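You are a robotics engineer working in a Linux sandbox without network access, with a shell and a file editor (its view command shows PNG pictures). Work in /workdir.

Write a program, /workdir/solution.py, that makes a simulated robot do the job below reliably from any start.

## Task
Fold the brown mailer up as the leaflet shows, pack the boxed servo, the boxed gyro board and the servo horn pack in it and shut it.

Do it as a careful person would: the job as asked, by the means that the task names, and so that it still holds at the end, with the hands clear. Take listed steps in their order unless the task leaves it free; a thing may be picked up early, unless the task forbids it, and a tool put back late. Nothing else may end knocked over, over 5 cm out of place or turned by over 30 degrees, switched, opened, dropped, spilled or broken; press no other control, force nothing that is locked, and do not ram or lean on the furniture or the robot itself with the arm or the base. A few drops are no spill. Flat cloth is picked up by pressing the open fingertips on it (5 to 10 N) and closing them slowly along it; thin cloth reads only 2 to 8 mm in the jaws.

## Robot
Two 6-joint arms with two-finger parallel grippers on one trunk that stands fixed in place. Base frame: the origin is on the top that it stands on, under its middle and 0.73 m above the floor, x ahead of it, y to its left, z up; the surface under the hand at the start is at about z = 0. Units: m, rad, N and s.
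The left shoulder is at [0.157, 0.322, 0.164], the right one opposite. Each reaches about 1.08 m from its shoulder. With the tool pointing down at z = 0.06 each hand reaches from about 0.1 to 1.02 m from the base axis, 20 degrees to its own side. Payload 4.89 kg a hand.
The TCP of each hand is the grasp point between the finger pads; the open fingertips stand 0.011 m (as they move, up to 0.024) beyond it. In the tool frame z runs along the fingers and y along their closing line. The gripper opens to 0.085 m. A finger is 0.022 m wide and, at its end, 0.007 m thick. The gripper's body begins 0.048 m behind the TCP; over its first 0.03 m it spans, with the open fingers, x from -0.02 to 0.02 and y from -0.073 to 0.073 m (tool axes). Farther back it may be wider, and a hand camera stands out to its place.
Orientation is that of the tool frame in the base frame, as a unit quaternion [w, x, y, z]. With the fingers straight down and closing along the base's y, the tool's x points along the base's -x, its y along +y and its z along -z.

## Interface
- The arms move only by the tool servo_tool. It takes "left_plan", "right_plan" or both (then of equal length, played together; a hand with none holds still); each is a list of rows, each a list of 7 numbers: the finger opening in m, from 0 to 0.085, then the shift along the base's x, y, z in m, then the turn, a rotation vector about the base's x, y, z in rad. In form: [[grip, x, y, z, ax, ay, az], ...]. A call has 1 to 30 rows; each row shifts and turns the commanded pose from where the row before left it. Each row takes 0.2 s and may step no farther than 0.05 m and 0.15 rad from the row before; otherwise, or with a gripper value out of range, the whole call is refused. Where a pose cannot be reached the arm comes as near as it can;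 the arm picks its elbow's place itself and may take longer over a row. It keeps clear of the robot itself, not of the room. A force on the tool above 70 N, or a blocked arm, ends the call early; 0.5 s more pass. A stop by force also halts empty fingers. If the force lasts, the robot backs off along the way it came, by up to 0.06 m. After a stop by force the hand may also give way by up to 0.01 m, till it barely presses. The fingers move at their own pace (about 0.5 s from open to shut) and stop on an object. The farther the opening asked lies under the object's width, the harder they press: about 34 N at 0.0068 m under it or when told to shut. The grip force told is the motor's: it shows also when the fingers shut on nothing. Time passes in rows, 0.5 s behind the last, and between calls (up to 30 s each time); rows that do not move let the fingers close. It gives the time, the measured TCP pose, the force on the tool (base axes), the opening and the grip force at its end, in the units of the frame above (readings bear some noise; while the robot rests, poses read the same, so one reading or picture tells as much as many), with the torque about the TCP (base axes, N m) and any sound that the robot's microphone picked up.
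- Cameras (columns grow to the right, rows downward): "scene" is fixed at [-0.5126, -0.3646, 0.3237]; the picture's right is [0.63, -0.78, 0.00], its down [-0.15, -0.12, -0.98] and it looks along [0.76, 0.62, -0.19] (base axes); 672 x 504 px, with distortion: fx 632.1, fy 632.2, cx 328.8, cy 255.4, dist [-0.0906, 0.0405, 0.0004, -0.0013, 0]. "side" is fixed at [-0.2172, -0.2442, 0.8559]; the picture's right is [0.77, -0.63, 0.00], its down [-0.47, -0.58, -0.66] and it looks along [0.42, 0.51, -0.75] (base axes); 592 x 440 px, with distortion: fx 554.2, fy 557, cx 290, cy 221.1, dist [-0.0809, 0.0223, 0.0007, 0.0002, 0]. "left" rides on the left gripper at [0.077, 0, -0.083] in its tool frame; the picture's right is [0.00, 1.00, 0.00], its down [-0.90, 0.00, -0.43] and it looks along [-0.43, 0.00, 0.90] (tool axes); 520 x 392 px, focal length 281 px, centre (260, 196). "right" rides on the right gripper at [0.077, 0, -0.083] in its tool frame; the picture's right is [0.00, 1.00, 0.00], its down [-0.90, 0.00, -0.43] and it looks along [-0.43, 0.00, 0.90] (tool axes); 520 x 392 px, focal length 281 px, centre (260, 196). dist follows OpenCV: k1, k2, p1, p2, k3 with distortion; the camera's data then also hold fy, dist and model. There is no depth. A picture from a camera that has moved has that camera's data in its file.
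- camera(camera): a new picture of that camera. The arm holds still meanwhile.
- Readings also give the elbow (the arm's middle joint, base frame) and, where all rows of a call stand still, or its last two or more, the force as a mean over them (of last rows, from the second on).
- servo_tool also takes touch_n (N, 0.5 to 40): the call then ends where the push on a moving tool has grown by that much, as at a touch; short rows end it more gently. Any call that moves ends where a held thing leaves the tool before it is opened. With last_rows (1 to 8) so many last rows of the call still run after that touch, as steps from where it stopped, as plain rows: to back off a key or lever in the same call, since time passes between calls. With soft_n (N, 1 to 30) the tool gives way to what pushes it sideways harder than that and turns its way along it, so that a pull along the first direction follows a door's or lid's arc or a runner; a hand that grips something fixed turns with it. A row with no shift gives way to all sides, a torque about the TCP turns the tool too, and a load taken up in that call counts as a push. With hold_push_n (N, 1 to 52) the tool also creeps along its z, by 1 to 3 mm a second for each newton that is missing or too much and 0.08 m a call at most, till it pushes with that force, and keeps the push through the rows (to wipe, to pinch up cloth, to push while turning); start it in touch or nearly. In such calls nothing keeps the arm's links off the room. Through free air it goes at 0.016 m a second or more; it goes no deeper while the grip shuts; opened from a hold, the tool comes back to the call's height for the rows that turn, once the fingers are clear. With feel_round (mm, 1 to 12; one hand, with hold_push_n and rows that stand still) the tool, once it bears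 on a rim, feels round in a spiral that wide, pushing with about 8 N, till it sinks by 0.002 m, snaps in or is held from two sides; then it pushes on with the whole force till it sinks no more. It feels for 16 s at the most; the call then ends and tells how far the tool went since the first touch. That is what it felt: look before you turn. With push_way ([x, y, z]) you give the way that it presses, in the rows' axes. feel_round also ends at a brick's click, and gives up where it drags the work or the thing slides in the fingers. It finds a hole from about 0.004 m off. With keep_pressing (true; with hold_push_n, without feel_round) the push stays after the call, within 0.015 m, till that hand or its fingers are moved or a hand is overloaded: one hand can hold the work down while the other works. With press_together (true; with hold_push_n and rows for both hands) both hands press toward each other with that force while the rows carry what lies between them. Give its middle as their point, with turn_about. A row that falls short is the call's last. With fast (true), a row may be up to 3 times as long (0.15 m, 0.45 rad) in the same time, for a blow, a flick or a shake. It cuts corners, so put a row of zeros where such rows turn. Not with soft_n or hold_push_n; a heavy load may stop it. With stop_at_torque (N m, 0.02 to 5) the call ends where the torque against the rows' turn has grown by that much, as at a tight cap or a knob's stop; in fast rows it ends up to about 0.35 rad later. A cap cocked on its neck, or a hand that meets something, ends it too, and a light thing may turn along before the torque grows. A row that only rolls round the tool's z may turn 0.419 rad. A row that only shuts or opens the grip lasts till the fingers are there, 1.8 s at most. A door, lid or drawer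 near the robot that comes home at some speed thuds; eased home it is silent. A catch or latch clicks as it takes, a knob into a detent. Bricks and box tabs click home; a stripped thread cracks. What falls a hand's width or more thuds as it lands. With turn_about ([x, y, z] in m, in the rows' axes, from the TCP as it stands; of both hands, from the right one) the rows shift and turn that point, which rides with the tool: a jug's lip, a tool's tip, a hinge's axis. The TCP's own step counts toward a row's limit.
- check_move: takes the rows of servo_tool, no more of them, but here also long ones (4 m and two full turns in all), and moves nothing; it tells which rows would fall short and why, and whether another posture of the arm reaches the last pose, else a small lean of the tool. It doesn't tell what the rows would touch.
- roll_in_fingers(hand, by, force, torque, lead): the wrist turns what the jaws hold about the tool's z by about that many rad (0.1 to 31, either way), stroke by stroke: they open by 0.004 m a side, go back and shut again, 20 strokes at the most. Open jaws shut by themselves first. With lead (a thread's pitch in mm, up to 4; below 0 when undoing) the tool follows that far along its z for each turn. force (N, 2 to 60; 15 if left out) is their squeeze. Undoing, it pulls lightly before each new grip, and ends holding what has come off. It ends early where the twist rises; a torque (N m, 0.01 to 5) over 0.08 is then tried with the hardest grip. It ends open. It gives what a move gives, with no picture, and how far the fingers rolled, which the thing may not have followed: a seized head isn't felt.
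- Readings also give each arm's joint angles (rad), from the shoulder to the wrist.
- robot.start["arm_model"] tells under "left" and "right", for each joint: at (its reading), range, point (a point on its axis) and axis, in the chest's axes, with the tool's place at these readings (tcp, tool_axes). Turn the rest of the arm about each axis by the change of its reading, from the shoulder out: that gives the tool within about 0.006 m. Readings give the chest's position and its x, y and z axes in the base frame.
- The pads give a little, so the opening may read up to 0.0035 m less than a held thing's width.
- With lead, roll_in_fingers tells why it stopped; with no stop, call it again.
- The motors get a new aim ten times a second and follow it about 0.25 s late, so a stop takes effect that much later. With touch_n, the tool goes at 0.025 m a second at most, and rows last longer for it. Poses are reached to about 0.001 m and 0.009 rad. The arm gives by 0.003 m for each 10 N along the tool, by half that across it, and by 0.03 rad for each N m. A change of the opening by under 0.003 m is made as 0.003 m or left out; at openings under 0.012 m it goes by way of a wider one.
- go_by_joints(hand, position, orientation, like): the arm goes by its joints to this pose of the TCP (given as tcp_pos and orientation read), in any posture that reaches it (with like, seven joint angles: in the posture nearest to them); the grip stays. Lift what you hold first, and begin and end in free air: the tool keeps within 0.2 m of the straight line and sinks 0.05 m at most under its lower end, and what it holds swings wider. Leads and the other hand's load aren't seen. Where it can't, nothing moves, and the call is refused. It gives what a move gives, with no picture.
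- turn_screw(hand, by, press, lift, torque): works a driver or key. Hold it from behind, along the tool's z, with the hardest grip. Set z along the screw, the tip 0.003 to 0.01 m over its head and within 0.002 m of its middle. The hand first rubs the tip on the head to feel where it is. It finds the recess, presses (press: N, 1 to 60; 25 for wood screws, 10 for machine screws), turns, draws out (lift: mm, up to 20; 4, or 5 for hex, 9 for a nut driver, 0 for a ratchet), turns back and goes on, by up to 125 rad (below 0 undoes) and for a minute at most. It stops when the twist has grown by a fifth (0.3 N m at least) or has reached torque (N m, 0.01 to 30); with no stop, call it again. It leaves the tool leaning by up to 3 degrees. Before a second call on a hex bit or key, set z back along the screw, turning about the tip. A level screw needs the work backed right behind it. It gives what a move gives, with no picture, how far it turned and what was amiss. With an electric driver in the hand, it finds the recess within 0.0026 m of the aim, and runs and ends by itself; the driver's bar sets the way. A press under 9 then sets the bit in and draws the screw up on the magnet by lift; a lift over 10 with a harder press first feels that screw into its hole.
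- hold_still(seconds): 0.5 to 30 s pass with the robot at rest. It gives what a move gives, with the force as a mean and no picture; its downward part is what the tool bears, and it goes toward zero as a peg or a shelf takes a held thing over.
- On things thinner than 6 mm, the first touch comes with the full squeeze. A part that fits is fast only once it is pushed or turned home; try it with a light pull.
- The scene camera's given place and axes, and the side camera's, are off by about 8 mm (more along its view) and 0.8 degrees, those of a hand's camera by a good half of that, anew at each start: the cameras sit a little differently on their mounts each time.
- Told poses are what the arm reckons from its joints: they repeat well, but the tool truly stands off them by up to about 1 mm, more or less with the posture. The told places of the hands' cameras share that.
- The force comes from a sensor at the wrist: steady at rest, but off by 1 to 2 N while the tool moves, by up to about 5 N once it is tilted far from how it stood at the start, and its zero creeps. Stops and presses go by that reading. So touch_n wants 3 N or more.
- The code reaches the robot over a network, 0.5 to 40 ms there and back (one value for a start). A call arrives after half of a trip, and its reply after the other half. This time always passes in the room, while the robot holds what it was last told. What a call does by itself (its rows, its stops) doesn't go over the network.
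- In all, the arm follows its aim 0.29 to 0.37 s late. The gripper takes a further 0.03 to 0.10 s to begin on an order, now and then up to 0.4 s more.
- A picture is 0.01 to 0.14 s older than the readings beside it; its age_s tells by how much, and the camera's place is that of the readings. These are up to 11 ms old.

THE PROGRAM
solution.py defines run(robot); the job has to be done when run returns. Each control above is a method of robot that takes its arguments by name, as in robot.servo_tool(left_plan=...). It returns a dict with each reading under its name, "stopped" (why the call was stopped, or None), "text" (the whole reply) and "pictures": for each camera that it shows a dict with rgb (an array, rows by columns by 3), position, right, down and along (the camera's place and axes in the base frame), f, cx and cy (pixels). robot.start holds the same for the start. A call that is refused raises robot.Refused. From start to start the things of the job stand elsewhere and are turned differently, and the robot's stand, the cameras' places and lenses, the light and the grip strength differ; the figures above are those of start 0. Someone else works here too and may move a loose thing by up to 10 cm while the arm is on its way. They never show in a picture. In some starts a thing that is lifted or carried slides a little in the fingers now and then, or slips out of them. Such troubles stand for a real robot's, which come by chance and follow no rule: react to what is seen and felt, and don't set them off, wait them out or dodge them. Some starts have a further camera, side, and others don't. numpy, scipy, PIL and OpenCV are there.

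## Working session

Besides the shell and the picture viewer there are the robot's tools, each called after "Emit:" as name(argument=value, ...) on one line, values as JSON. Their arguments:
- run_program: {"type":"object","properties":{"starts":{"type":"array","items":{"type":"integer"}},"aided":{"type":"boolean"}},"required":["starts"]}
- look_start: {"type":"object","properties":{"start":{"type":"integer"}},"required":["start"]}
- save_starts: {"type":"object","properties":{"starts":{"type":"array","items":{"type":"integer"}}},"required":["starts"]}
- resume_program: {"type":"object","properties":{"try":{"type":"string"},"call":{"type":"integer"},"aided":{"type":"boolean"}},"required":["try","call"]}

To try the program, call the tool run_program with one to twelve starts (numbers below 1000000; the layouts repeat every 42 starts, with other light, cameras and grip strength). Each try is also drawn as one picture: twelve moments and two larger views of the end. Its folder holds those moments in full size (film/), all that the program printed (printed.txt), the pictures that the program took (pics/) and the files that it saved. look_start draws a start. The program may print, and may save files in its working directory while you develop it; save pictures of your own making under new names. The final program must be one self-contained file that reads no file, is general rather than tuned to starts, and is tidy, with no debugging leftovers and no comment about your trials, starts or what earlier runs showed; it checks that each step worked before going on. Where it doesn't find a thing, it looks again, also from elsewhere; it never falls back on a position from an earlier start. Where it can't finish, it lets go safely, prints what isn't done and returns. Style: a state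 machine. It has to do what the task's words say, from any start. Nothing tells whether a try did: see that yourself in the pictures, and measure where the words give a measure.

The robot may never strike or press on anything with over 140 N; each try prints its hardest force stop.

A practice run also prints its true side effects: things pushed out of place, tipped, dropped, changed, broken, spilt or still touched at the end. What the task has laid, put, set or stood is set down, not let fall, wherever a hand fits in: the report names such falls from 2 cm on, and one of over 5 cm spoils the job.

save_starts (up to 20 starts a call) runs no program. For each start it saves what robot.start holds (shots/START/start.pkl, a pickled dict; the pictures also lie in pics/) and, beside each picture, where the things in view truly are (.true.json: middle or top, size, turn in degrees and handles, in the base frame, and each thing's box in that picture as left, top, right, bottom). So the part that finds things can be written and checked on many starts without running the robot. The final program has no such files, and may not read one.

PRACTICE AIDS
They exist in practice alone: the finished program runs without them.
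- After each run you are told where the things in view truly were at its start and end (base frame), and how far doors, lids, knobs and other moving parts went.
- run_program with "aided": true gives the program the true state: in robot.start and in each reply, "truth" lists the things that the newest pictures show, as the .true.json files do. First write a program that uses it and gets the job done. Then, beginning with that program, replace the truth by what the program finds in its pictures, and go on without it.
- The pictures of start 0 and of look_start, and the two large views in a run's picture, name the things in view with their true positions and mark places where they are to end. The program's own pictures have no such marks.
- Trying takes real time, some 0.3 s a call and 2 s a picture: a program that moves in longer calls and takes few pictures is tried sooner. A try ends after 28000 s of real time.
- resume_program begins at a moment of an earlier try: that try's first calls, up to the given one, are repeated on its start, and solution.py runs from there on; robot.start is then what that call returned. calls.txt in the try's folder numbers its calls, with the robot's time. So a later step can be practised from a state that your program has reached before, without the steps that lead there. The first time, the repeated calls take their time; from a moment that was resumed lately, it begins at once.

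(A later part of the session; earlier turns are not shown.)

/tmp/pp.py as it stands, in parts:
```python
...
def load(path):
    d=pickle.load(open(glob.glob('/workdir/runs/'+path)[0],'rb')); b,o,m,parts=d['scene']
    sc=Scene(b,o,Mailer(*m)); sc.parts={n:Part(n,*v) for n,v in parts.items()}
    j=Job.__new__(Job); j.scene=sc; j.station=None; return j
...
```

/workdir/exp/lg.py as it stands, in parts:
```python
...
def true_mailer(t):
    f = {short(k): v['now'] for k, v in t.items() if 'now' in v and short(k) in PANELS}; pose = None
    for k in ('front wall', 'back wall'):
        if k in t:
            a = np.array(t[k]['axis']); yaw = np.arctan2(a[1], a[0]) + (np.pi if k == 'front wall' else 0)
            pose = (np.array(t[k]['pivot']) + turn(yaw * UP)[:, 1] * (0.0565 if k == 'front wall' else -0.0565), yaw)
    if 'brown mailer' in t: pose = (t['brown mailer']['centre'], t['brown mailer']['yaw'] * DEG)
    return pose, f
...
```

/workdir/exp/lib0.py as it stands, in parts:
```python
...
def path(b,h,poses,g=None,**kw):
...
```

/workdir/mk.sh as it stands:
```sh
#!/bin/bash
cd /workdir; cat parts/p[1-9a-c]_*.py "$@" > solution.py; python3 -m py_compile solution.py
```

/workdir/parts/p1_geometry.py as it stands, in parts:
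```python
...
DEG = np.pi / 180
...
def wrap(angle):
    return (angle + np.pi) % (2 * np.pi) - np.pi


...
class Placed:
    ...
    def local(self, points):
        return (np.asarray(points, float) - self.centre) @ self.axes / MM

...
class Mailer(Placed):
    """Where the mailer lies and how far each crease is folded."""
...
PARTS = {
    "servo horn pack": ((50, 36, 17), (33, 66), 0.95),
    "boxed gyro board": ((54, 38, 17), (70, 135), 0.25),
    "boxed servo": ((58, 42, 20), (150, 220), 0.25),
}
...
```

Emit:
resume_program(try="066_start142", call=748, aided=true)

```text
start 142: the program ran to its end; ended at 2445 s after 21 calls; force stops 0; side effects: pk mailer left side is still touched; pk mailer left roll is still touched; picture: runs/067_start142/film.png
truly, at the start (base frame, m): brown mailer middle [0.144, 0.08, 0.002], turned -77.0 degrees; boxed servo middle [0.264, 0.446, 0.01], turned -143.0 degrees; brown mailer inside top [0.148, 0.081, 0.003], turned -77.0 degrees; boxed gyro board middle [0.336, -0.079, 0.009], turned -1.0 degrees; servo horn pack middle [0.264, -0.179, 0.009], turned 171.0 degrees; mailer leaflet middle [0.533, 0.285, 0.133], turned -88.0 degrees; brown mailer right lid wing middle [0.339, 0.018, 0.002], turned to 0.0 degrees (shut 90.0, open 0.0); brown mailer tuck flap middle [0.395, 0.139, 0.002], turned to -0.0 degrees (shut 90.0, open 0.0); light switch rocker middle [0.734, 0.35, 0.463], turned to 7.0 degrees (shut -7.0, open 7.0); brown mailer lid middle [0.314, 0.12, 0.002], turned to -0.0 degrees (shut 90.0, open 0.0); brown mailer right back ear middle [0.255, -0.012, 0.002], turned to 0.0 degrees (shut 90.0, open 0.0); brown mailer left lid wing middle [0.29, 0.223, 0.002], turned to 0.0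 degrees (shut 90.0, open 0.0); brown mailer back wall middle [0.23, 0.1, 0.002], turned to -0.0 degrees (shut 90.0, open 0.0); brown mailer right inner wall middle [0.189, -0.109, 0.002], turned to 0.0 degrees (shut 90.0, open 0.0); brown mailer right wall top middle [0.181, -0.075, 0.002], turned to 0.0 degrees (shut 90.0, open 0.0)
truly, at the end (base frame, m): brown mailer middle [0.362, -0.039, 0.002], turned -75.0 degrees; boxed servo middle [0.372, -0.093, 0.013], turned 14.0 degrees; brown mailer inside top [0.366, -0.038, 0.003], turned -75.0 degrees; boxed gyro board middle [0.347, 0.014, 0.012], turned -167.0 degrees; servo horn pack middle [0.359, -0.039, 0.012], turned 15.0 degrees; brown mailer left wall top middle [0.339, 0.048, 0.064], turned to 92.5 degrees (shut 90.0, open 0.0); brown mailer left lid wing middle [0.338, 0.038, 0.054], turned to 93.9 degrees (shut 90.0, open 0.0); brown mailer left outer wall middle [0.338, 0.051, 0.033], turned to 90.4 degrees (shut 90.0, open 0.0); brown mailer left inner wall middle [0.34, 0.044, 0.033], turned to 86.9 degrees (shut 90.0, open 0.0); brown mailer left front ear middle [0.308, 0.04, 0.032], turned to 90.0 degrees (shut 90.0, open 0.0); brown mailer left back ear middle [0.369, 0.056, 0.031], turned to 90.2 degrees (shut 90.0, open 0.0); brown mailer lid middle [0.364, -0.038, 0.077], turned to 76.1 degrees (shut 90.0, open 0.0); brown mailer tuck flap middle [0.311, -0.052, 0.061], turned to 100.6 degrees (shut 90.0, open 0.0); brown mailer front wall middle [0.307, -0.053, 0.033], turned to 89.6 degrees (shut 90.0, open 0.0); brown mailer back wall middle [0.416, -0.024, 0.033], turned to 91.0 degrees (shut 90.0, open 0.0); brown mailer right wall top middle [0.386, -0.126, 0.065], turned to 86.2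 degrees (shut 90.0, open 0.0)
truly, parts that move: brown mailer right lid wing turns from 90 (shut) to 0 (open) degrees: 0 at the start, 0 to 159.1 on the way, 95.8 at the end; brown mailer tuck flap turns from 90 (shut) to 0 (open) degrees: -0 at the start, -0 to 115.7 on the way, 100.6 at the end; light switch rocker turns from -7 (shut) to 7 (open) degrees: 7 at the start, 7 to 7 on the way, 7 at the end; brown mailer lid turns from 90 (shut) to 0 (open) degrees: -0 at the start, -11.2 to 76.9 on the way, 76.1 at the end; brown mailer right back ear turns from 90 (shut) to 0 (open) degrees: 0 at the start, -46.2 to 154.2 on the way, 89.5 at the end; brown mailer left lid wing turns from 90 (shut) to 0 (open) degrees: 0 at the start, 0 to 159.5 on the way, 93.9 at the end; brown mailer back wall turns from 90 (shut) to 0 (open) degrees: -0 at the start, -0.1 to 153.1 on the way, 91 at the end; brown mailer right inner wall turns from 90 (shut) to 0 (open) degrees: 0 at the start, 0 to 105.1 on the way, 93 at the end
    fit r0 hold 0 room 14 #0
fold tip [  0.9 -32.4  85.7] F [-0.1  1.2  2. ] lid 65.6 flap 110.3 None []
shut tip [  1.1 -36.2  88.5] F [ 0.  -0.1  0. ] lid 67.0 flap 104.7 None []
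shut tip [  0.9 -40.   91.3] F [2.2 0.4 1.2] lid 68.6 flap 104.0 None []
shut tip [  0.8 -43.2  81.5] F [ 0.7 -0.7  6.7] lid 76.3 flap 100.6 None []
shut tip [  0.9 -38.9  78.4] F [ 9.4  1.1 22.6] lid 76.7 flap 100.4 None []
0 tip [  0.9 -38.9  78.4] F [ 9.3  1.2 22.7] lid 76.8 flap 100.4 None []
1 tip [  0.9 -38.2  77.8] F [10.3  1.7 23.5] lid 76.8 flap 100.3 None []
2 tip [  1.  -37.8  77.2] F [12.2  2.4 25.2] lid 76.9 flap 100.3 None []
left tip [  1.1 -44.8 138.3] F [-0.1 -0.3 -0.9] lid 76.1 flap 100.6 None []
```

```bash
cd /workdir; cat > /tmp/px.py <<'E'
import sys; sys.path[:0]=['/workdir','/workdir/exp']
from lg import *
for r in sorted(glob.glob('runs/'+sys.argv[1]+'_*')):
    t={}
    for f in sorted(glob.glob(r+'/log_*.pkl'))[-5:]:
        for e in pickle.load(open(f,'rb')): t.update(e['truth'])
    pose,f=true_mailer(t)
    if pose is None or f.get('lid',0)<60: continue
    m=Mailer(*pose)
    print(r[5:],*[f"{n[-5:]} {m.local(t[n]['centre']).round(0)} {wrap(2*(t[n]['yaw']*DEG-m.yaw)+np.pi)/2/DEG:.0f}" if n in t else n+' ?' for n in PARTS],f['left wing'],f['right wing'],f['lid'],f['flap'])
E
./mk.sh; OMP_NUM_THREADS=1 python3 /tmp/px.py '06[36]'; cat /tmp/mock_all.txt
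```

```text
063_start104  pack [-1. -2. 12.] 0 board [-51.  -2.  12.] -3 servo [54. -0. 13.] 1 93.7 92.5 91.4 88.2
063_start107  pack [-1. -3. 12.] -1 board [-56.  -1.  12.] -3 servo [56. -4. 13.] -1 91.0 89.1 91.5 88.1
063_start122  pack [-1. -2. 12.] 1 board [-56.  -4.  12.] -3 servo [56. -2. 13.] 0 92.1 92.6 91.5 88.1
063_start125  pack [-2. -5. 12.] 0 board [-57.   1.  12.] -2 servo [55. -2. 13.] 0 93.5 92.9 91.5 88.1
063_start85  pack [-2. -1. 12.] 0 board [-57.   1.  12.] -2 servo [54. -1. 13.] -1 93.9 94.0 91.5 88.1
063_start86  pack [-3. -2. 12.] -1 board [-57.   1.  12.] -3 servo [55. -2. 13.] -2 93.5 92.3 91.3 88.2
063_start87  pack [ 535. -166.    9.] -14 board [-52.  -2.  12.] -2 servo [52. -4. 13.] -1 93.5 92.7 91.3 88.3
063_start88  pack [-1. -0. 12.] 0 board [-55.  -1.  12.] -3 servo [56. -1. 13.] -1 93.5 92.4 91.4 88.2
063_start90  pack [-3. -5. 12.] 1 board [-58.  -1.  12.] -2 servo [54. -4. 13.] 0 91.9 94.0 91.5 88.1
063_start92  pack [-3. -3. 12.] 0 board [-57.  -0.  12.] -3 servo [54. -3. 13.] -1 93.0 94.1 91.4 88.2
066_start133  pack [-2. -0. 12.] -0 board [-56.   3.  12.] -3 servo [55. -0. 13.] -1 92.3 92.4 91.4 88.1
066_start136  pack [-3. -2. 12.] 0 board [-57.  -1.  12.] -3 servo [55. -0. 13.] -1 92.3 94.3 91.5 88.1
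066_start138  pack [-2. -4. 12.] 0 board [-57.  -3.  12.] -2 servo [55. -2. 13.] -1 93.0 92.6 91.5 88.1
066_start139  pack [-1. -1. 12.] 2 board [-55.  -1.  12.] -2 servo [55. -3. 13.] 0 93.5 92.1 91.4 88.2
066_start140  pack [-3. -5. 12.] 0 board [-58.  -1.  12.] -3 servo [54. -6. 13.] -2 91.3 93.9 91.3 88.3
066_start141  pack [ 2. -1. 20.] 1 board [-41. -12.  12.] -15 servo [51. -2. 13.] -1 94.4 94.8 91.3 88.3
066_start142  pack [-1. -3. 12.] 0 board [-55.  -2.  12.] -2 servo [56. -5. 13.] -1 93.9 93.8 91.5 88.1
066_start143  pack [-2. -2. 12.] -1 board [-57.  -2.  12.] -3 servo [55. -4. 13.] -2 93.7 91.9 91.3 88.3
066_start147  pack [-2. -2. 12.] 0 board [-57.  -3.  12.] -2 servo [55. -4. 13.] -1 93.3 92.3 91.4 88.2
066_start155  pack [-0. -2. 12.] 0 board [-55.  -1.  12.] -3 servo [56. -0. 13.] -1 94.2 94.3 91.5 88.1
066_start161  pack [-1. -2. 12.] 0 board [-57.   1.  12.] -3 servo [57. -6. 13.] -2 92.9 92.6 91.3 88.3
9 cpu 18 sim 176 calls 62 pics 7 push 6 park 2 carry 0 | KeyError: 'placed (0.23,-0.18,203)' {'there is no free way for the right hand': 1}
13 cpu 105 sim 202 calls 82 pics 10 push 7 park 3 carry 0 | KeyError: 'placed (0.16,0.02,40)' {}
16 cpu 137 sim 129 calls 51 pics 6 push 4 park 2 carry 0 | KeyError: 'placed (0.20,0.18,338)' {}
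7 cpu 15 sim 128 calls 51 pics 6 push 4 park 2 carry 0 | KeyError: 'placed (0.26,-0.10,213)' {}
41 cpu 37 sim 104 calls 43 pics 5 push 3 park 2 carry 0 | KeyError: 'placed (0.21,0.15,343)' {}
0 cpu 32 sim 220 calls 81 pics 9 push 6 park 3 carry 0 | KeyError: 'placed (0.20,-0.17,181)' {}
18 cpu 13 sim 134 calls 54 pics 6 push 3 park 3 carry 0 | KeyError: 'placed (0.28,-0.06,238)' {}
19 cpu 40 sim 153 calls 56 pics 6 push 3 park 3 carry 0 | KeyError: 'placed (0.20,0.17,5)' {}
22 cpu 37 sim 141 calls 56 pics 7 push 5 park 2 carry 0 | KeyError: 'placed (0.24,-0.16,193)' {}
24 cpu 22 sim 120 calls 46 pics 5 push 3 park 2 carry 0 | KeyError: 'placed (0.17,0.21,332)' {}
25 cpu 11 sim 115 calls 46 pics 5 push 3 park 2 carry 0 | KeyError: 'placed (0.29,-0.07,238)' {}
27 cpu 16 sim 125 calls 51 pics 6 push 4 park 2 carry 0 | KeyError: 'placed (0.19,0.15,341)' {}
28 cpu 16 sim 126 calls 51 pics 6 push 4 park 2 carry 0 | KeyError: 'placed (0.21,0.16,340)' {}
32 cpu 218 sim 331 calls 126 pics 15 push 12 park 3 carry 0 | KeyError: 'placed (0.16,0.04,37)' {}
34 cpu 17 sim 105 calls 39 pics 4 push 2 park 2 carry 0 | KeyError: 'placed (0.19,0.23,326)' {}
36 cpu 52 sim 302 calls 106 pics 11 push 9 park 3 carry 0 | KeyError: 'placed (0.23,-0.09,222)' {'there is no free way for the right hand': 1}
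37 cpu 14 sim 67 calls 27 pics 3 push 2 park 1 carry 0 | KeyError: 'placed (0.22,0.16,337)' {}
39 cpu 14 sim 107 calls 44 pics 5 push 3 park 2 carry 0 | KeyError: 'placed (0.20,0.19,340)' {}
40 cpu 16 sim 137 calls 56 pics 6 push 3 park 3 carry 0 | KeyError: 'placed (0.25,0.19,322)' {}
17 cpu 102 sim 133 calls 49 pics 5 push 3 park 2 carry 0 | KeyError: 'placed (0.17,0.20,346)' {}
10 cpu 11 sim 118 calls 45 pics 5 push 3 park 2 carry 0 | KeyError: 'placed (0.23,-0.10,218)' {}
12 cpu 16 sim 188 calls 68 pics 7 push 4 park 3 carry 0 | KeyError: 'placed (0.26,-0.00,156)' {}
14 cpu 20 sim 95 calls 37 pics 4 push 2 park 2 carry 0 | KeyError: 'placed (0.20,0.22,318)' {}
2 cpu 17 sim 164 calls 62 pics 7 push 5 park 2 carry 0 | KeyError: 'placed (0.23,-0.19,207)' {}
3 cpu 34 sim 179 calls 66 pics 7 push 5 park 2 carry 0 | KeyError: 'placed (0.20,-0.22,189)' {}
6 cpu 294 sim 196 calls 75 pics 9 push 8 park 1 carry 0 | KeyError: 'placed (0.15,0.19,347)' {}
8 cpu 24 sim 160 calls 59 pics 7 push 5 park 2 carry 0 | KeyError: 'placed (0.20,-0.02,132)' {}
26 cpu 20 sim 126 calls 51 pics 6 push 4 park 2 carry 0 | KeyError: 'placed (0.24,-0.06,235)' {}
30 cpu 14 sim 62 calls 27 pics 3 push 2 park 1 carry 0 | KeyError: 'placed (0.22,0.22,351)' {}
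38 cpu 43 sim 94 calls 37 pics 4 push 3 park 1 carry 0 | KeyError: 'placed (0.17,0.16,347)' {}
```

```bash
cd /workdir && wc -l parts/*.py solution.py && cat parts/pa_job.py
```

```text
   253 parts/p1_geometry.py
   365 parts/p2_arms.py
   487 parts/p3_strokes.py
   296 parts/p4_fit.py
    91 parts/p5_pictures.py
   132 parts/p6_room.py
   286 parts/p7_find.py
    97 parts/p8_eyes.py
   373 parts/p9_work.py
   334 parts/pa_job.py
  2714 solution.py
  5428 total


# ---------------------------------------------------------------- the job

STANDING = 72.0
CREASE_TIME = 6.0
TABS = 2
# Where each part is set down across the mailer, and where it is pushed to.
BERTHS = {"boxed servo": (23, 48), "boxed gyro board": (-26, -50), "servo horn pack": (-2, -2)}
REPEATED = ("place_blank", "right_back")
MOST_TRIES = {"place_blank": 30, "recover": 25, "right_back": 15, "pack": 10, "seek": 8}


def ear_operation(folds, side, wall):
    strokes = back_ear_strokes if wall == "back" else front_ear_strokes
    return Operation(strokes(folds, side), front_holds(folds, side))


def side_operation(strokes, folds, side):
    return Operation(strokes(folds, side), front_holds(folds, side))


class Job(Worker):
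    """A state machine: each state does one step, and what is then seen decides on the next state."""

    def __init__(self, robot):
        super().__init__(robot)
        self.done = set()
        self.station = None
        self.upset = self.cramped = False
        self.rightings = 0
        self.clicks = Counter()
        self.tries = Counter()

    @property
    def folds(self):
        return self.scene.mailer.folds

    def next_state(self):
        """The first step that is not done, as its name and what it is about; None when all is done."""
        if self.upset:
            return "recover",
        if self.scene is None:
            return "search",
        if self.cramped:
            return "shift_mailer",
        folds = self.folds
        for name in PARTS:
            if name not in self.scene.parts and name not in self.done:
                return "seek", name
        if folds["front"] < 55:
            return ("raise_front",) if self.blank_suits(self.scene.mailer, 0.002) else ("place_blank",)
        if "back" not in self.done:
            return ("raise_back",) if folds["back"] < 62 else ("press_back",)
        sides = sorted(SIDES, key=lambda side: -SIDES[side] * np.cos(self.scene.mailer.yaw))
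        for side, wall in itertools.product(sides, ("back", "front")):
            if folds[f"{side} {wall} ear"] < STANDING:
                return "fold_ear", side, wall
        for side in sorted(sides, key=lambda side: folds[side + " outer"] < 25):
            if side + " wall" not in self.done:
                if folds[side + " outer"] < 25:
                    return "lift_side", side
                upright = folds["back"] > (87, 86, 84.5, 0)[self.rightings] and not is_rolled(folds, side)
                return ("roll_side", side) if upright or (self.rightings and is_rolled(folds, side)) else ("right_back", side)
        for name in BERTHS:
            if name not in self.done:
                return "pack", name
        if folds["back"] + folds["lid"] > 172:
            return None
        for side in sides:
            if side + " wing" not in self.done or folds[side + " wing"] < 82:
                return "fold_wing", side
        stiff = folds["flap"] < 40 and folds["lid"] < 25 and self.tries["bend_flap",] < 2
        return ("bend_flap",) if stiff else ("shut_lid",)

    def run(self):
        try:
            while state := self.next_state():
                self.step(state)
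            print("The mailer is packed and shut.")
        except Trouble as trouble:
            print(f"The mailer is not finished: {trouble}. Done so far: {', '.join(sorted(self.done)) or 'nothing'}.")
        for action, *about in ([self.back_out], *([self.retire, hand] for hand in HANDS)):
            try:
                action(*about)
            except Trouble as trouble:
                print(f"While clearing off, {trouble}.")

    def step(self, state):
        """Runs one state; from its second try on, the way in that it took is not taken again."""
        name, *about = state
        self.tries[state] += 1
        if self.tries[state] > MOST_TRIES.get(name, 5) or self.tries[NoWay, state] > 3 or self.tries[Knock, state] > 1:
            raise Trouble(f"the step '{' '.join(state)}' does not work")
        print(*state)
        self.entry = None
        try:
            getattr(self, name)(*about)
            self.upset, self.just_found = False, name == "recover"
        except Trouble as trouble:
            print(f"  {trouble}")
            self.tries[type(trouble), state] += 1
            self.upset = True
            if isinstance(trouble, NoWay) and name != "recover" and self.tries[NoWay, state] > 1:
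                self.cramped = bool(self.scene) and self.folds["front"] > 55
        if self.entry and self.tries[state] > 1 and (self.upset or name not in REPEATED):
            self.scene.barred.append(self.entry)

    # states

    def recover(self):
        self.back_out()
        if self.scene:
            unlocked = [side + " outer" for side in SIDES if side + " wall" not in self.done and is_rolled(self.folds, side)]
            pictures = self.look(doubtful=unlocked + loose_folds(self.folds))
            for name in PARTS:
                self.note_packed(name, pictures)

    def note_packed(self, name, pictures):
        if all(is_rolled(self.folds, side) for side in SIDES) and lies_within(pictures, name, self.scene.mailer):
            self.done.add(name)
            self.scene.parts.pop(name, None)

    def search(self):
        self.survey(FROM_ABOVE if self.tries["search",] % 2 else FROM_AROUND)

    def seek(self, name):
        self.find_part(name)

    def shift_mailer(self):
        """Tries another place for the mailer, where the arms found no way at this one."""
        self.cramped = False
        self.carry(self.wanted, elsewhere=True)
        self.look()

    def front_operation(self):
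        return Operation(front_strokes(self.folds), base_holds(self.folds))

    @cached_property
    def back_stations(self):
        folds = self.folds | {"front": sprung_back(FRONT_TOP)}
        operations = [Operation(carrying_strokes(folds)), Operation(back_strokes(folds, FIRST_LIFT), side_holds(folds))]
        return list(itertools.islice(self.scene.stations(operations, Placed(BETWEEN_ARMS, self.scene.mailer.yaw), 0.03), 3))

    def blank_suits(self, blank, room=STATION_ROOM):
        """Whether the front wall can be raised there, and the mailer then be slid on by it to raise the back."""
        raised = Mailer(blank.centre, blank.yaw, {"front": sprung_back(FRONT_TOP)})
        return self.scene.fit(blank, self.front_operation(), room, room) and any(
            self.scene.plan_carry(raised, station) for station in self.back_stations)

    def place_blank(self):
        """One push of the flat blank toward a place where both arms have room to raise the front wall."""
        scene = self.scene
        stations = filter(self.blank_suits, scene.stations([self.front_operation()], scene.mailer, 0.04))
        for station in itertools.chain(filter(None, [self.station]), itertools.islice(stations, 4)):
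            plan = scene.plan_pushes(station, self.blank_suits)
            if plan:
                break
        else:
            raise NoWay("the blank cannot be pushed to a place with room for the arms")
        self.station = station
        self.clear_away(np.vstack([footprint(places[0], fit) for fit, places in plan]
                                  + [place.world(FLAT_CARD) for _, places in plan for place in places]))
        fit, places = plan[0]
        self.push_blank(fit)
        scene.mailer = places[-1]
        self.look()

    def crease(self, fit, step=0.008, seconds=CREASE_TIME):
        """Folds a panel beyond its place, keeps it there so that the crease sets, and tells where it should come back to."""
        self.play(fit.hand, fit.stroke.parts["fold"], step)
        self.arms.wait(seconds)
        self.play(fit.hand, fit.stroke.parts["back"])
        self.leave(fit.hand, fit.stroke)
        return {name: angle for name, angle in fit.stroke.parts["leave"][-1][2].items() if angle != fit.stroke.folds[name]}

    def raise_panel(self, fit, force):
        """Finds a flat panel's edge by touch, works the fingers under it and folds it up."""
        hand, stroke, mailer = fit.hand, fit.stroke, self.scene.mailer
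        self.approach(hand, stroke)
        if "walk" in stroke.parts:
            self.feel_down(hand, 0.016)
            inward = mailer.axes @ stroke.notes["inward"]
            self.arms.stand(hand, 16, hold_push_n=force, push_way=inward.tolist())
            offset = self.arms.pose(hand)[0] - mailer.place(stroke.parts["felt"][0][0])[0]
            if abs(offset @ inward) > 0.007:
                raise Trouble("the card's edge was not felt")
            self.play(hand, stroke.parts["walk"], shift=offset)
        return self.crease(fit)

    def raise_front(self):
        expected = self.raise_panel(self.prepare(self.front_operation()), 10)
        self.release()
        self.look(expected | {side + " front ear": -8.0 for side in SIDES}, ["front"])

    def raise_back(self):
        """Raises the back wall by the flap's edge; where the arms lack room to do it at once, in two goes."""
        folds = self.folds
        operation = Operation(back_strokes(folds, BACK_LIFT), side_holds(folds))
        if folds["back"] < 30 and not self.scene.fit(self.scene.mailer, operation):
            operation = Operation(back_strokes(folds, FIRST_LIFT), side_holds(folds))
        self.look({"back": self.raise_panel(self.prepare(operation), 9)["back"] - 7}, ["back", "flap"])

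    def press_back(self):
        count = self.tries["press_back",]
        fit = self.prepare(Operation(back_press_strokes(self.folds, 20 if count == 1 else 22), side_holds(self.folds)))
        self.approach(fit.hand, fit.stroke)
        self.crease(fit, 0.006)
        expected = {"back": 89.0, "front": 80.0} | {side + " back ear": -20.0 for side in SIDES}
        self.look(expected, [*expected, "flap"])
        if self.folds["back"] > (86.5, 85, 80)[min(count, 3) - 1]:
            self.done.add("back")

    def fold_ear(self, side, wall):
        later = [ear_operation(self.folds | {side + " back ear": 95}, side, "front")] if wall == "back" else []
        fit = self.prepare(ear_operation(self.folds, side, wall), *later)
        self.approach(fit.hand, fit.stroke)
        self.crease(fit, 0.006)
        self.look({f"{side} {wall} ear": 92.0}, ["back", f"{side} {wall} ear"])

    def lift_side(self, side):
        if self.folds[side + " top"] > 20:
            raise NoWay(f"the {side} wall has fallen back outside the ears")
        lifted_folds = self.folds | {side + " outer": 40}
        fit = self.prepare(side_operation(lift_strokes, self.folds, side), side_operation(roll_strokes, lifted_folds, side),
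                           side_operation(upright_strokes, lifted_folds, side))
        self.raise_panel(fit, 7)
        self.look({side + " outer": 40.0}, [side + " outer", *(name for name in loose_folds(self.folds) if name == "back")])

    def right_back(self, side):
        righting, rolling = (side_operation(strokes, self.folds, side) for strokes in (upright_strokes, roll_strokes))
        if not self.scene.fit(self.scene.mailer, rolling, 0.002):
            self.carry([rolling, righting])
        fit = self.prepare(righting, rolling)
        self.approach(fit.hand, fit.stroke)
        self.crease(fit, 0.006, 2 + 4 * self.rightings)
        self.rightings += 1
        self.look({"back": 87.0}, ["back", side + " wing"])

    def roll_side(self, side):
        """Rolls the inner wall over the ears, draws it down till its tabs click, and presses it home."""
        fit = self.prepare(side_operation(roll_strokes, self.folds, side))
        hand, stroke, arms = fit.hand, fit.stroke, self.arms
        self.approach(hand, stroke)
        if not is_rolled(self.folds, side):
            self.clicks[side] = arms.clicks
        self.rightings = 0

        def clicks():
            return arms.clicks - self.clicks[side]

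        self.play(hand, stroke.parts["fold"], 0.008)
        self.play(hand, stroke.parts["shut"], 0.005)
        arms.set_grip(hand, 0.0, 3)
        for _ in range(3):
            arms.set_grip(hand, PINCH_OPEN, 3)
            self.play(hand, stroke.parts["leave"][:1], 0.004, shift=0.003 * UP)
            arms.set_grip(hand, 0.007, 3)
            for _ in range(4):
                if clicks() < TABS:
                    arms.shift(hand, -0.003 * UP, 0.001)
            if clicks() >= TABS:
                break
        arms.set_grip(hand, PINCH_OPEN, 3)
        self.leave(hand, stroke)
        if not clicks():
            self.look(dict(zip(side_panels(side), (50.0, *SPRUNG_ROLL))), [side + " outer", "back", side + " wing"])
            if not is_rolled(self.folds, side):
                return
            self.go(hand, self.scene.mailer.place(stroke.parts["leave"][-1][0]))
        self.play(hand, stroke.parts["seat"], 0.01)
        arms.shift(hand, -0.016 * UP, 0.002, touch_n=4)
        arms.stand(hand, 8, hold_push_n=20, push_way=[0, 0, -1])
        if clicks() < TABS:
            arms.stand(hand, 10, hold_push_n=32, push_way=[0, 0, -1])
        arms.shift(hand, 0.05 * UP)
        self.trails[hand] = []
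        self.look(dict.fromkeys(boxed_in(side), 90.0), [side + " outer", "back"])
        self.tries["seat", side] += 1
        if is_rolled(self.folds, side) and clicks() + self.tries["seat", side] > TABS:
            self.done.add(side + " wall")

    def pack(self, name):
        scene = self.scene
        hands = [hand for hand in HANDS if scene.fit_grasp(scene.parts[name], packing_grasps(name), (hand,))]
        if not hands:
            self.park(name)
            return
        fit = self.prepare(Operation(packing_strokes(self.folds, name, *BERTHS[name]), hands=hands))
        grasp = scene.fit_grasp(scene.parts[name], packing_grasps(name), (fit.hand,))
        if not grasp:
            raise Trouble(f"the {name} is out of reach")
        self.pick(name, grasp)
        hand, keys = fit.hand, fit.stroke.parts
        self.make_way(fit)
        self.go(hand, scene.mailer.place(keys["come"][0][0]))
        self.glance(hand)
        self.set_down(scene.mailer, keys["come"][:-1], keys["leave"][0][1])
        if "push" in keys:
            self.play(hand, keys["leave"][:1])
            self.play(hand, keys["push"][:1], 0.01)
            self.play(hand, keys["push"][1:], 0.008)
            self.trails[hand] = []
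        else:
            self.leave(hand, fit.stroke)
        self.note_packed(name, self.look())

    def fold_wing(self, side):
        fit = self.prepare(side_operation(wing_strokes, self.folds, side))
        self.approach(fit.hand, fit.stroke)
        self.look(self.crease(fit))
        self.done.add(side + " wing")

    def bend_flap(self):
        holds = top_holds(self.folds)
        fit = self.prepare(Operation(flap_strokes(self.folds), holds), Operation(lid_strokes(lid_shape(self.folds, *FLAP_REST)), holds))
        self.approach(fit.hand, fit.stroke)
        self.arms.set_grip(fit.hand, fit.stroke.parts["fold"][0][1], 3)
        self.look(self.crease(fit, seconds=4), ["lid", "flap"])

    def shut_lid(self):
        fit = self.prepare(Operation(lid_strokes(self.folds), top_holds(self.folds)))
        hand, keys = fit.hand, fit.stroke.parts
        self.approach(hand, fit.stroke)
        self.play(hand, keys["fold"], 0.005, touch_n=35)
        self.play(hand, keys["shut"], 0.005, touch_n=35)
        self.arms.shift(hand, -0.008 * UP, 0.002, touch_n=6)
        self.leave(hand, fit.stroke)
        self.release()
        self.look({"lid": 90.0, "flap": 90.0}, ["lid"])


def run(robot):
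    Job(robot).run()
```

```bash
cd /workdir && grep -n "def packing_strokes" -A48 parts/p3_strokes.py; cat /tmp/px.py; OMP_NUM_THREADS=1 python3 /tmp/px.py 066
```

```text
391:def packing_strokes(folds, name, x, end):
392-    """Sets a part down in the mailer at x, with its length along Y, and pushes it along to end."""
393-    grasp = packing_grasps(name)[0]
394-    span = grasp.notes["span"]
395-    place, axes = Placed((x * MM, -0.003), 270 * DEG).place(grasp.parts["come"][-1][0])
396-    stroke = Stroke(folds, (), span=span)
397-    stroke.come((place + CARD * MM * UP, axes), span, (0, -5, 100), (0, 0, 30), (0, 0, 12))
398-    stroke.leave((stroke.parts["come"][-1][0], span + 0.008, folds), (0, 0, 25), (0, -5, 85))
399-    if end != x:
400-        behind = np.sign(x - end) * (span / 2 + FINGER_THICK) / MM
401-        for spot, high in ((x + 1.3 * behind, 45), (x + 1.3 * behind, 10), (end + behind, 10), (x + behind, 10), (x + behind, 95)):
402-            stroke.add("push", tip_pose(np.array([spot, -3, high]) * MM, axes))
403-    return [stroke]
404-
405-
406-# Places on the flat blank's rim where a fingertip can push, each with the heading into the card.
407-PUSH_SPOTS = [((s * x, y), 90 + s * (inward - 90)) for s in (-1, 1) for x, y, inward in (
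408-    (30, FRONT_EDGE, 90), (75, FRONT_EDGE, 90), (140, -88, 180), (172, -53, 90), (204, -52, 90), (SIDE_EDGE + 2, -32, 180),
409-    (SIDE_EDGE + 2, 32, 180), (204, 52, 270), (172, 53, 270), (140, 88, 180), (135, 185, 180), (110, 212, 250),
410-    (77, 252, 180), (36, FLAP_EDGE, 270))]
411-# The fingers push with their narrow side, or overhang the card: their flat side would ride up on it.
412-PUSH_STYLES = [(camera, lean, toward) for lean, toward in ((0, 0), (25, 0), (25, 90), (25, 270)) for camera in (0, 180)] + [(90, 25, 0), (270, 25, 0)]
413-BLANK_MIDDLE, BLANK_RADIUS = np.array([0.0, 40.0, 0.0]), 125.0
414-
415-
416-def slid(blank, spot, bearing, length):
417-    """Where the flat blank gets to when a spot of it is pushed some mm, toward a bearing that turns with it."""
418-    arm, force = np.array([*spot, 0.0]) - BLANK_MIDDLE, heading(bearing * DEG)
419-    spin = np.cross(arm, force)[2] / BLANK_RADIUS ** 2
420-    way = length / np.linalg.norm(force + spin * np.cross(UP, arm))
421-    angle = spin * way
422-    middle = BLANK_MIDDLE + way * np.sinc(angle / 2 / np.pi) * heading(bearing * DEG + angle / 2)
423-    return Mailer(blank.world(middle - turn(angle * UP) @ BLANK_MIDDLE), blank.yaw + angle, blank.folds)
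424-
425-
426-@lru_cache(maxsize=None)
427-def pushing(spot, inward, style, veer=0, length=0):
428-    """Slides the flat blank by its rim with the shut fingertips, which rest on the table."""
429-    camera, lean, toward = style
430-    axes, into = tool(inward + camera, lean, inward + toward), heading(inward * DEG)
431-    sizes = np.array([FINGER_WIDTH / 2, FINGER_THICK])
432-    tip = np.array([*spot, 0.0]) * MM - into * (sizes @ np.abs(into @ axes[:, :2])) + UP * (sizes @ np.abs(axes[2, :2]))
433-    pose = tip_pose(tip, axes)
434-    stroke = Stroke({}, ())
435-    stroke.come((pose[0] + (9 * UP - 8 * into) * MM, axes), 0.0, 65 * UP)
436-    if length:
437-        for way in steps(0, length, 15):
438-            stroke.add("push", slid(Mailer((0, 0), 0), spot, inward + veer, way).place(pose))
439-        stroke.leave(stroke.parts["push"][-1], 3 * UP - 3 * into, 70 * UP - 3 * into)
import sys; sys.path[:0]=['/workdir','/workdir/exp']
from lg import *
for r in sorted(glob.glob('runs/'+sys.argv[1]+'_*')):
    t={}
    for f in sorted(glob.glob(r+'/log_*.pkl'))[-5:]:
        for e in pickle.load(open(f,'rb')): t.update(e['truth'])
    pose,f=true_mailer(t)
    if pose is None or f.get('lid',0)<60: continue
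    m=Mailer(*pose)
    print(r[5:],*[f"{n[-5:]} {m.local(t[n]['centre']).round(0)} {wrap(2*(t[n]['yaw']*DEG-m.yaw)+np.pi)/2/DEG:.0f}" if n in t else n+' ?' for n in PARTS],f['left wing'],f['right wing'],f['lid'],f['flap'])
066_start133  pack [-2. -0. 12.] -0 board [-56.   3.  12.] -3 servo [55. -0. 13.] -1 92.3 92.4 91.4 88.1
066_start136  pack [-3. -2. 12.] 0 board [-57.  -1.  12.] -3 servo [55. -0. 13.] -1 92.3 94.3 91.5 88.1
066_start138  pack [-2. -4. 12.] 0 board [-57.  -3.  12.] -2 servo [55. -2. 13.] -1 93.0 92.6 91.5 88.1
066_start139  pack [-1. -1. 12.] 2 board [-55.  -1.  12.] -2 servo [55. -3. 13.] 0 93.5 92.1 91.4 88.2
066_start140  pack [-3. -5. 12.] 0 board [-58.  -1.  12.] -3 servo [54. -6. 13.] -2 91.3 93.9 91.3 88.3
066_start141  pack [ 2. -1. 20.] 1 board [-41. -12.  12.] -15 servo [51. -2. 13.] -1 94.4 94.8 91.3 88.3
066_start142  pack [-1. -3. 12.] 0 board [-55.  -2.  12.] -2 servo [56. -5. 13.] -1 93.9 93.8 91.5 88.1
066_start143  pack [-2. -2. 12.] -1 board [-57.  -2.  12.] -3 servo [55. -4. 13.] -2 93.7 91.9 91.3 88.3
066_start147  pack [-2. -2. 12.] 0 board [-57.  -3.  12.] -2 servo [55. -4. 13.] -1 93.3 92.3 91.4 88.2
066_start155  pack [-0. -2. 12.] 0 board [-55.  -1.  12.] -3 servo [56. -0. 13.] -1 94.2 94.3 91.5 88.1
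066_start161  pack [-1. -2. 12.] 0 board [-57.   1.  12.] -3 servo [57. -6. 13.] -2 92.9 92.6 91.3 88.3
```

```bash
cd /workdir && grep -n "^PARTS" -A6 parts/p1_geometry.py; grep -n "def packing_grasps" -A14 parts/p3_strokes.py; sed -n 1,60p parts/p1_geometry.py
```

```text
237:PARTS = {
238-    "servo horn pack": ((50, 36, 17), (33, 66), 0.95),
239-    "boxed gyro board": ((54, 38, 17), (70, 135), 0.25),
240-    "boxed servo": ((58, 42, 20), (150, 220), 0.25),
241-}
242-BOX_CORNERS = np.array([(x, y, z) for x in np.linspace(-0.5, 0.5, 5) for y in np.linspace(-0.5, 0.5, 4) for z in (0.0, 1.0)])
243-
381:def packing_grasps(name):
382-    return [grasp_stroke(name, camera, PACKING_LEAN, camera) for camera in (0, 180)]
383-
384-
385-@lru_cache(maxsize=None)
386-def any_grasps(name):
387-    return [grasp_stroke(name, camera + askew, lean, camera + askew + back) for askew in (0, 14, -14) for lean in (0, 12, 22, 33, 45)
388-            for camera in (0, 180, 90, 270) for back in ((0, 180) if lean else (0,))]
389-
390-
391-def packing_strokes(folds, name, x, end):
392-    """Sets a part down in the mailer at x, with its length along Y, and pushes it along to end."""
393-    grasp = packing_grasps(name)[0]
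394-    span = grasp.notes["span"]
395-    place, axes = Placed((x * MM, -0.003), 270 * DEG).place(grasp.parts["come"][-1][0])
"""Fold a mailer, pack three boxed parts in it and shut it, with two arms.

Lengths are in metres in the base frame. Places on the mailer are in millimetres in its own
frame: X to its right, Y toward the lid, Z up, from the middle of its base.
"""
import heapq
import itertools
from collections import Counter, namedtuple
from functools import cached_property, lru_cache

import cv2
import numpy as np
from scipy.linalg import block_diag
from scipy.optimize import least_squares
from scipy.spatial import cKDTree
from scipy.spatial.distance import cdist
from scipy.spatial.transform import Rotation

MM = 0.001
DEG = np.pi / 180
UP = np.array([0.0, 0.0, 1.0])
HANDS = ("left", "right")
FAR_AWAY = np.array([[9.0, 9.0, 9.0]])


class Trouble(Exception):
    """A step did not work."""


class NoWay(Trouble):
    """No plan was found for a step."""


class Knock(Trouble):
    """A travelling arm met something."""


# ---------------------------------------------------------------- geometry

def unit(v):
    v = np.asarray(v, float)
    return v / np.linalg.norm(v)


def turn(rotvec):
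    return cv2.Rodrigues(np.asarray(rotvec, float))[0]


def turn_between(first, second):
    return Rotation.from_matrix(second @ first.T).as_rotvec()


def wrap(angle):
    return (angle + np.pi) % (2 * np.pi) - np.pi


def heading(angle):
    return np.array([np.cos(angle), np.sin(angle), 0.0])
```

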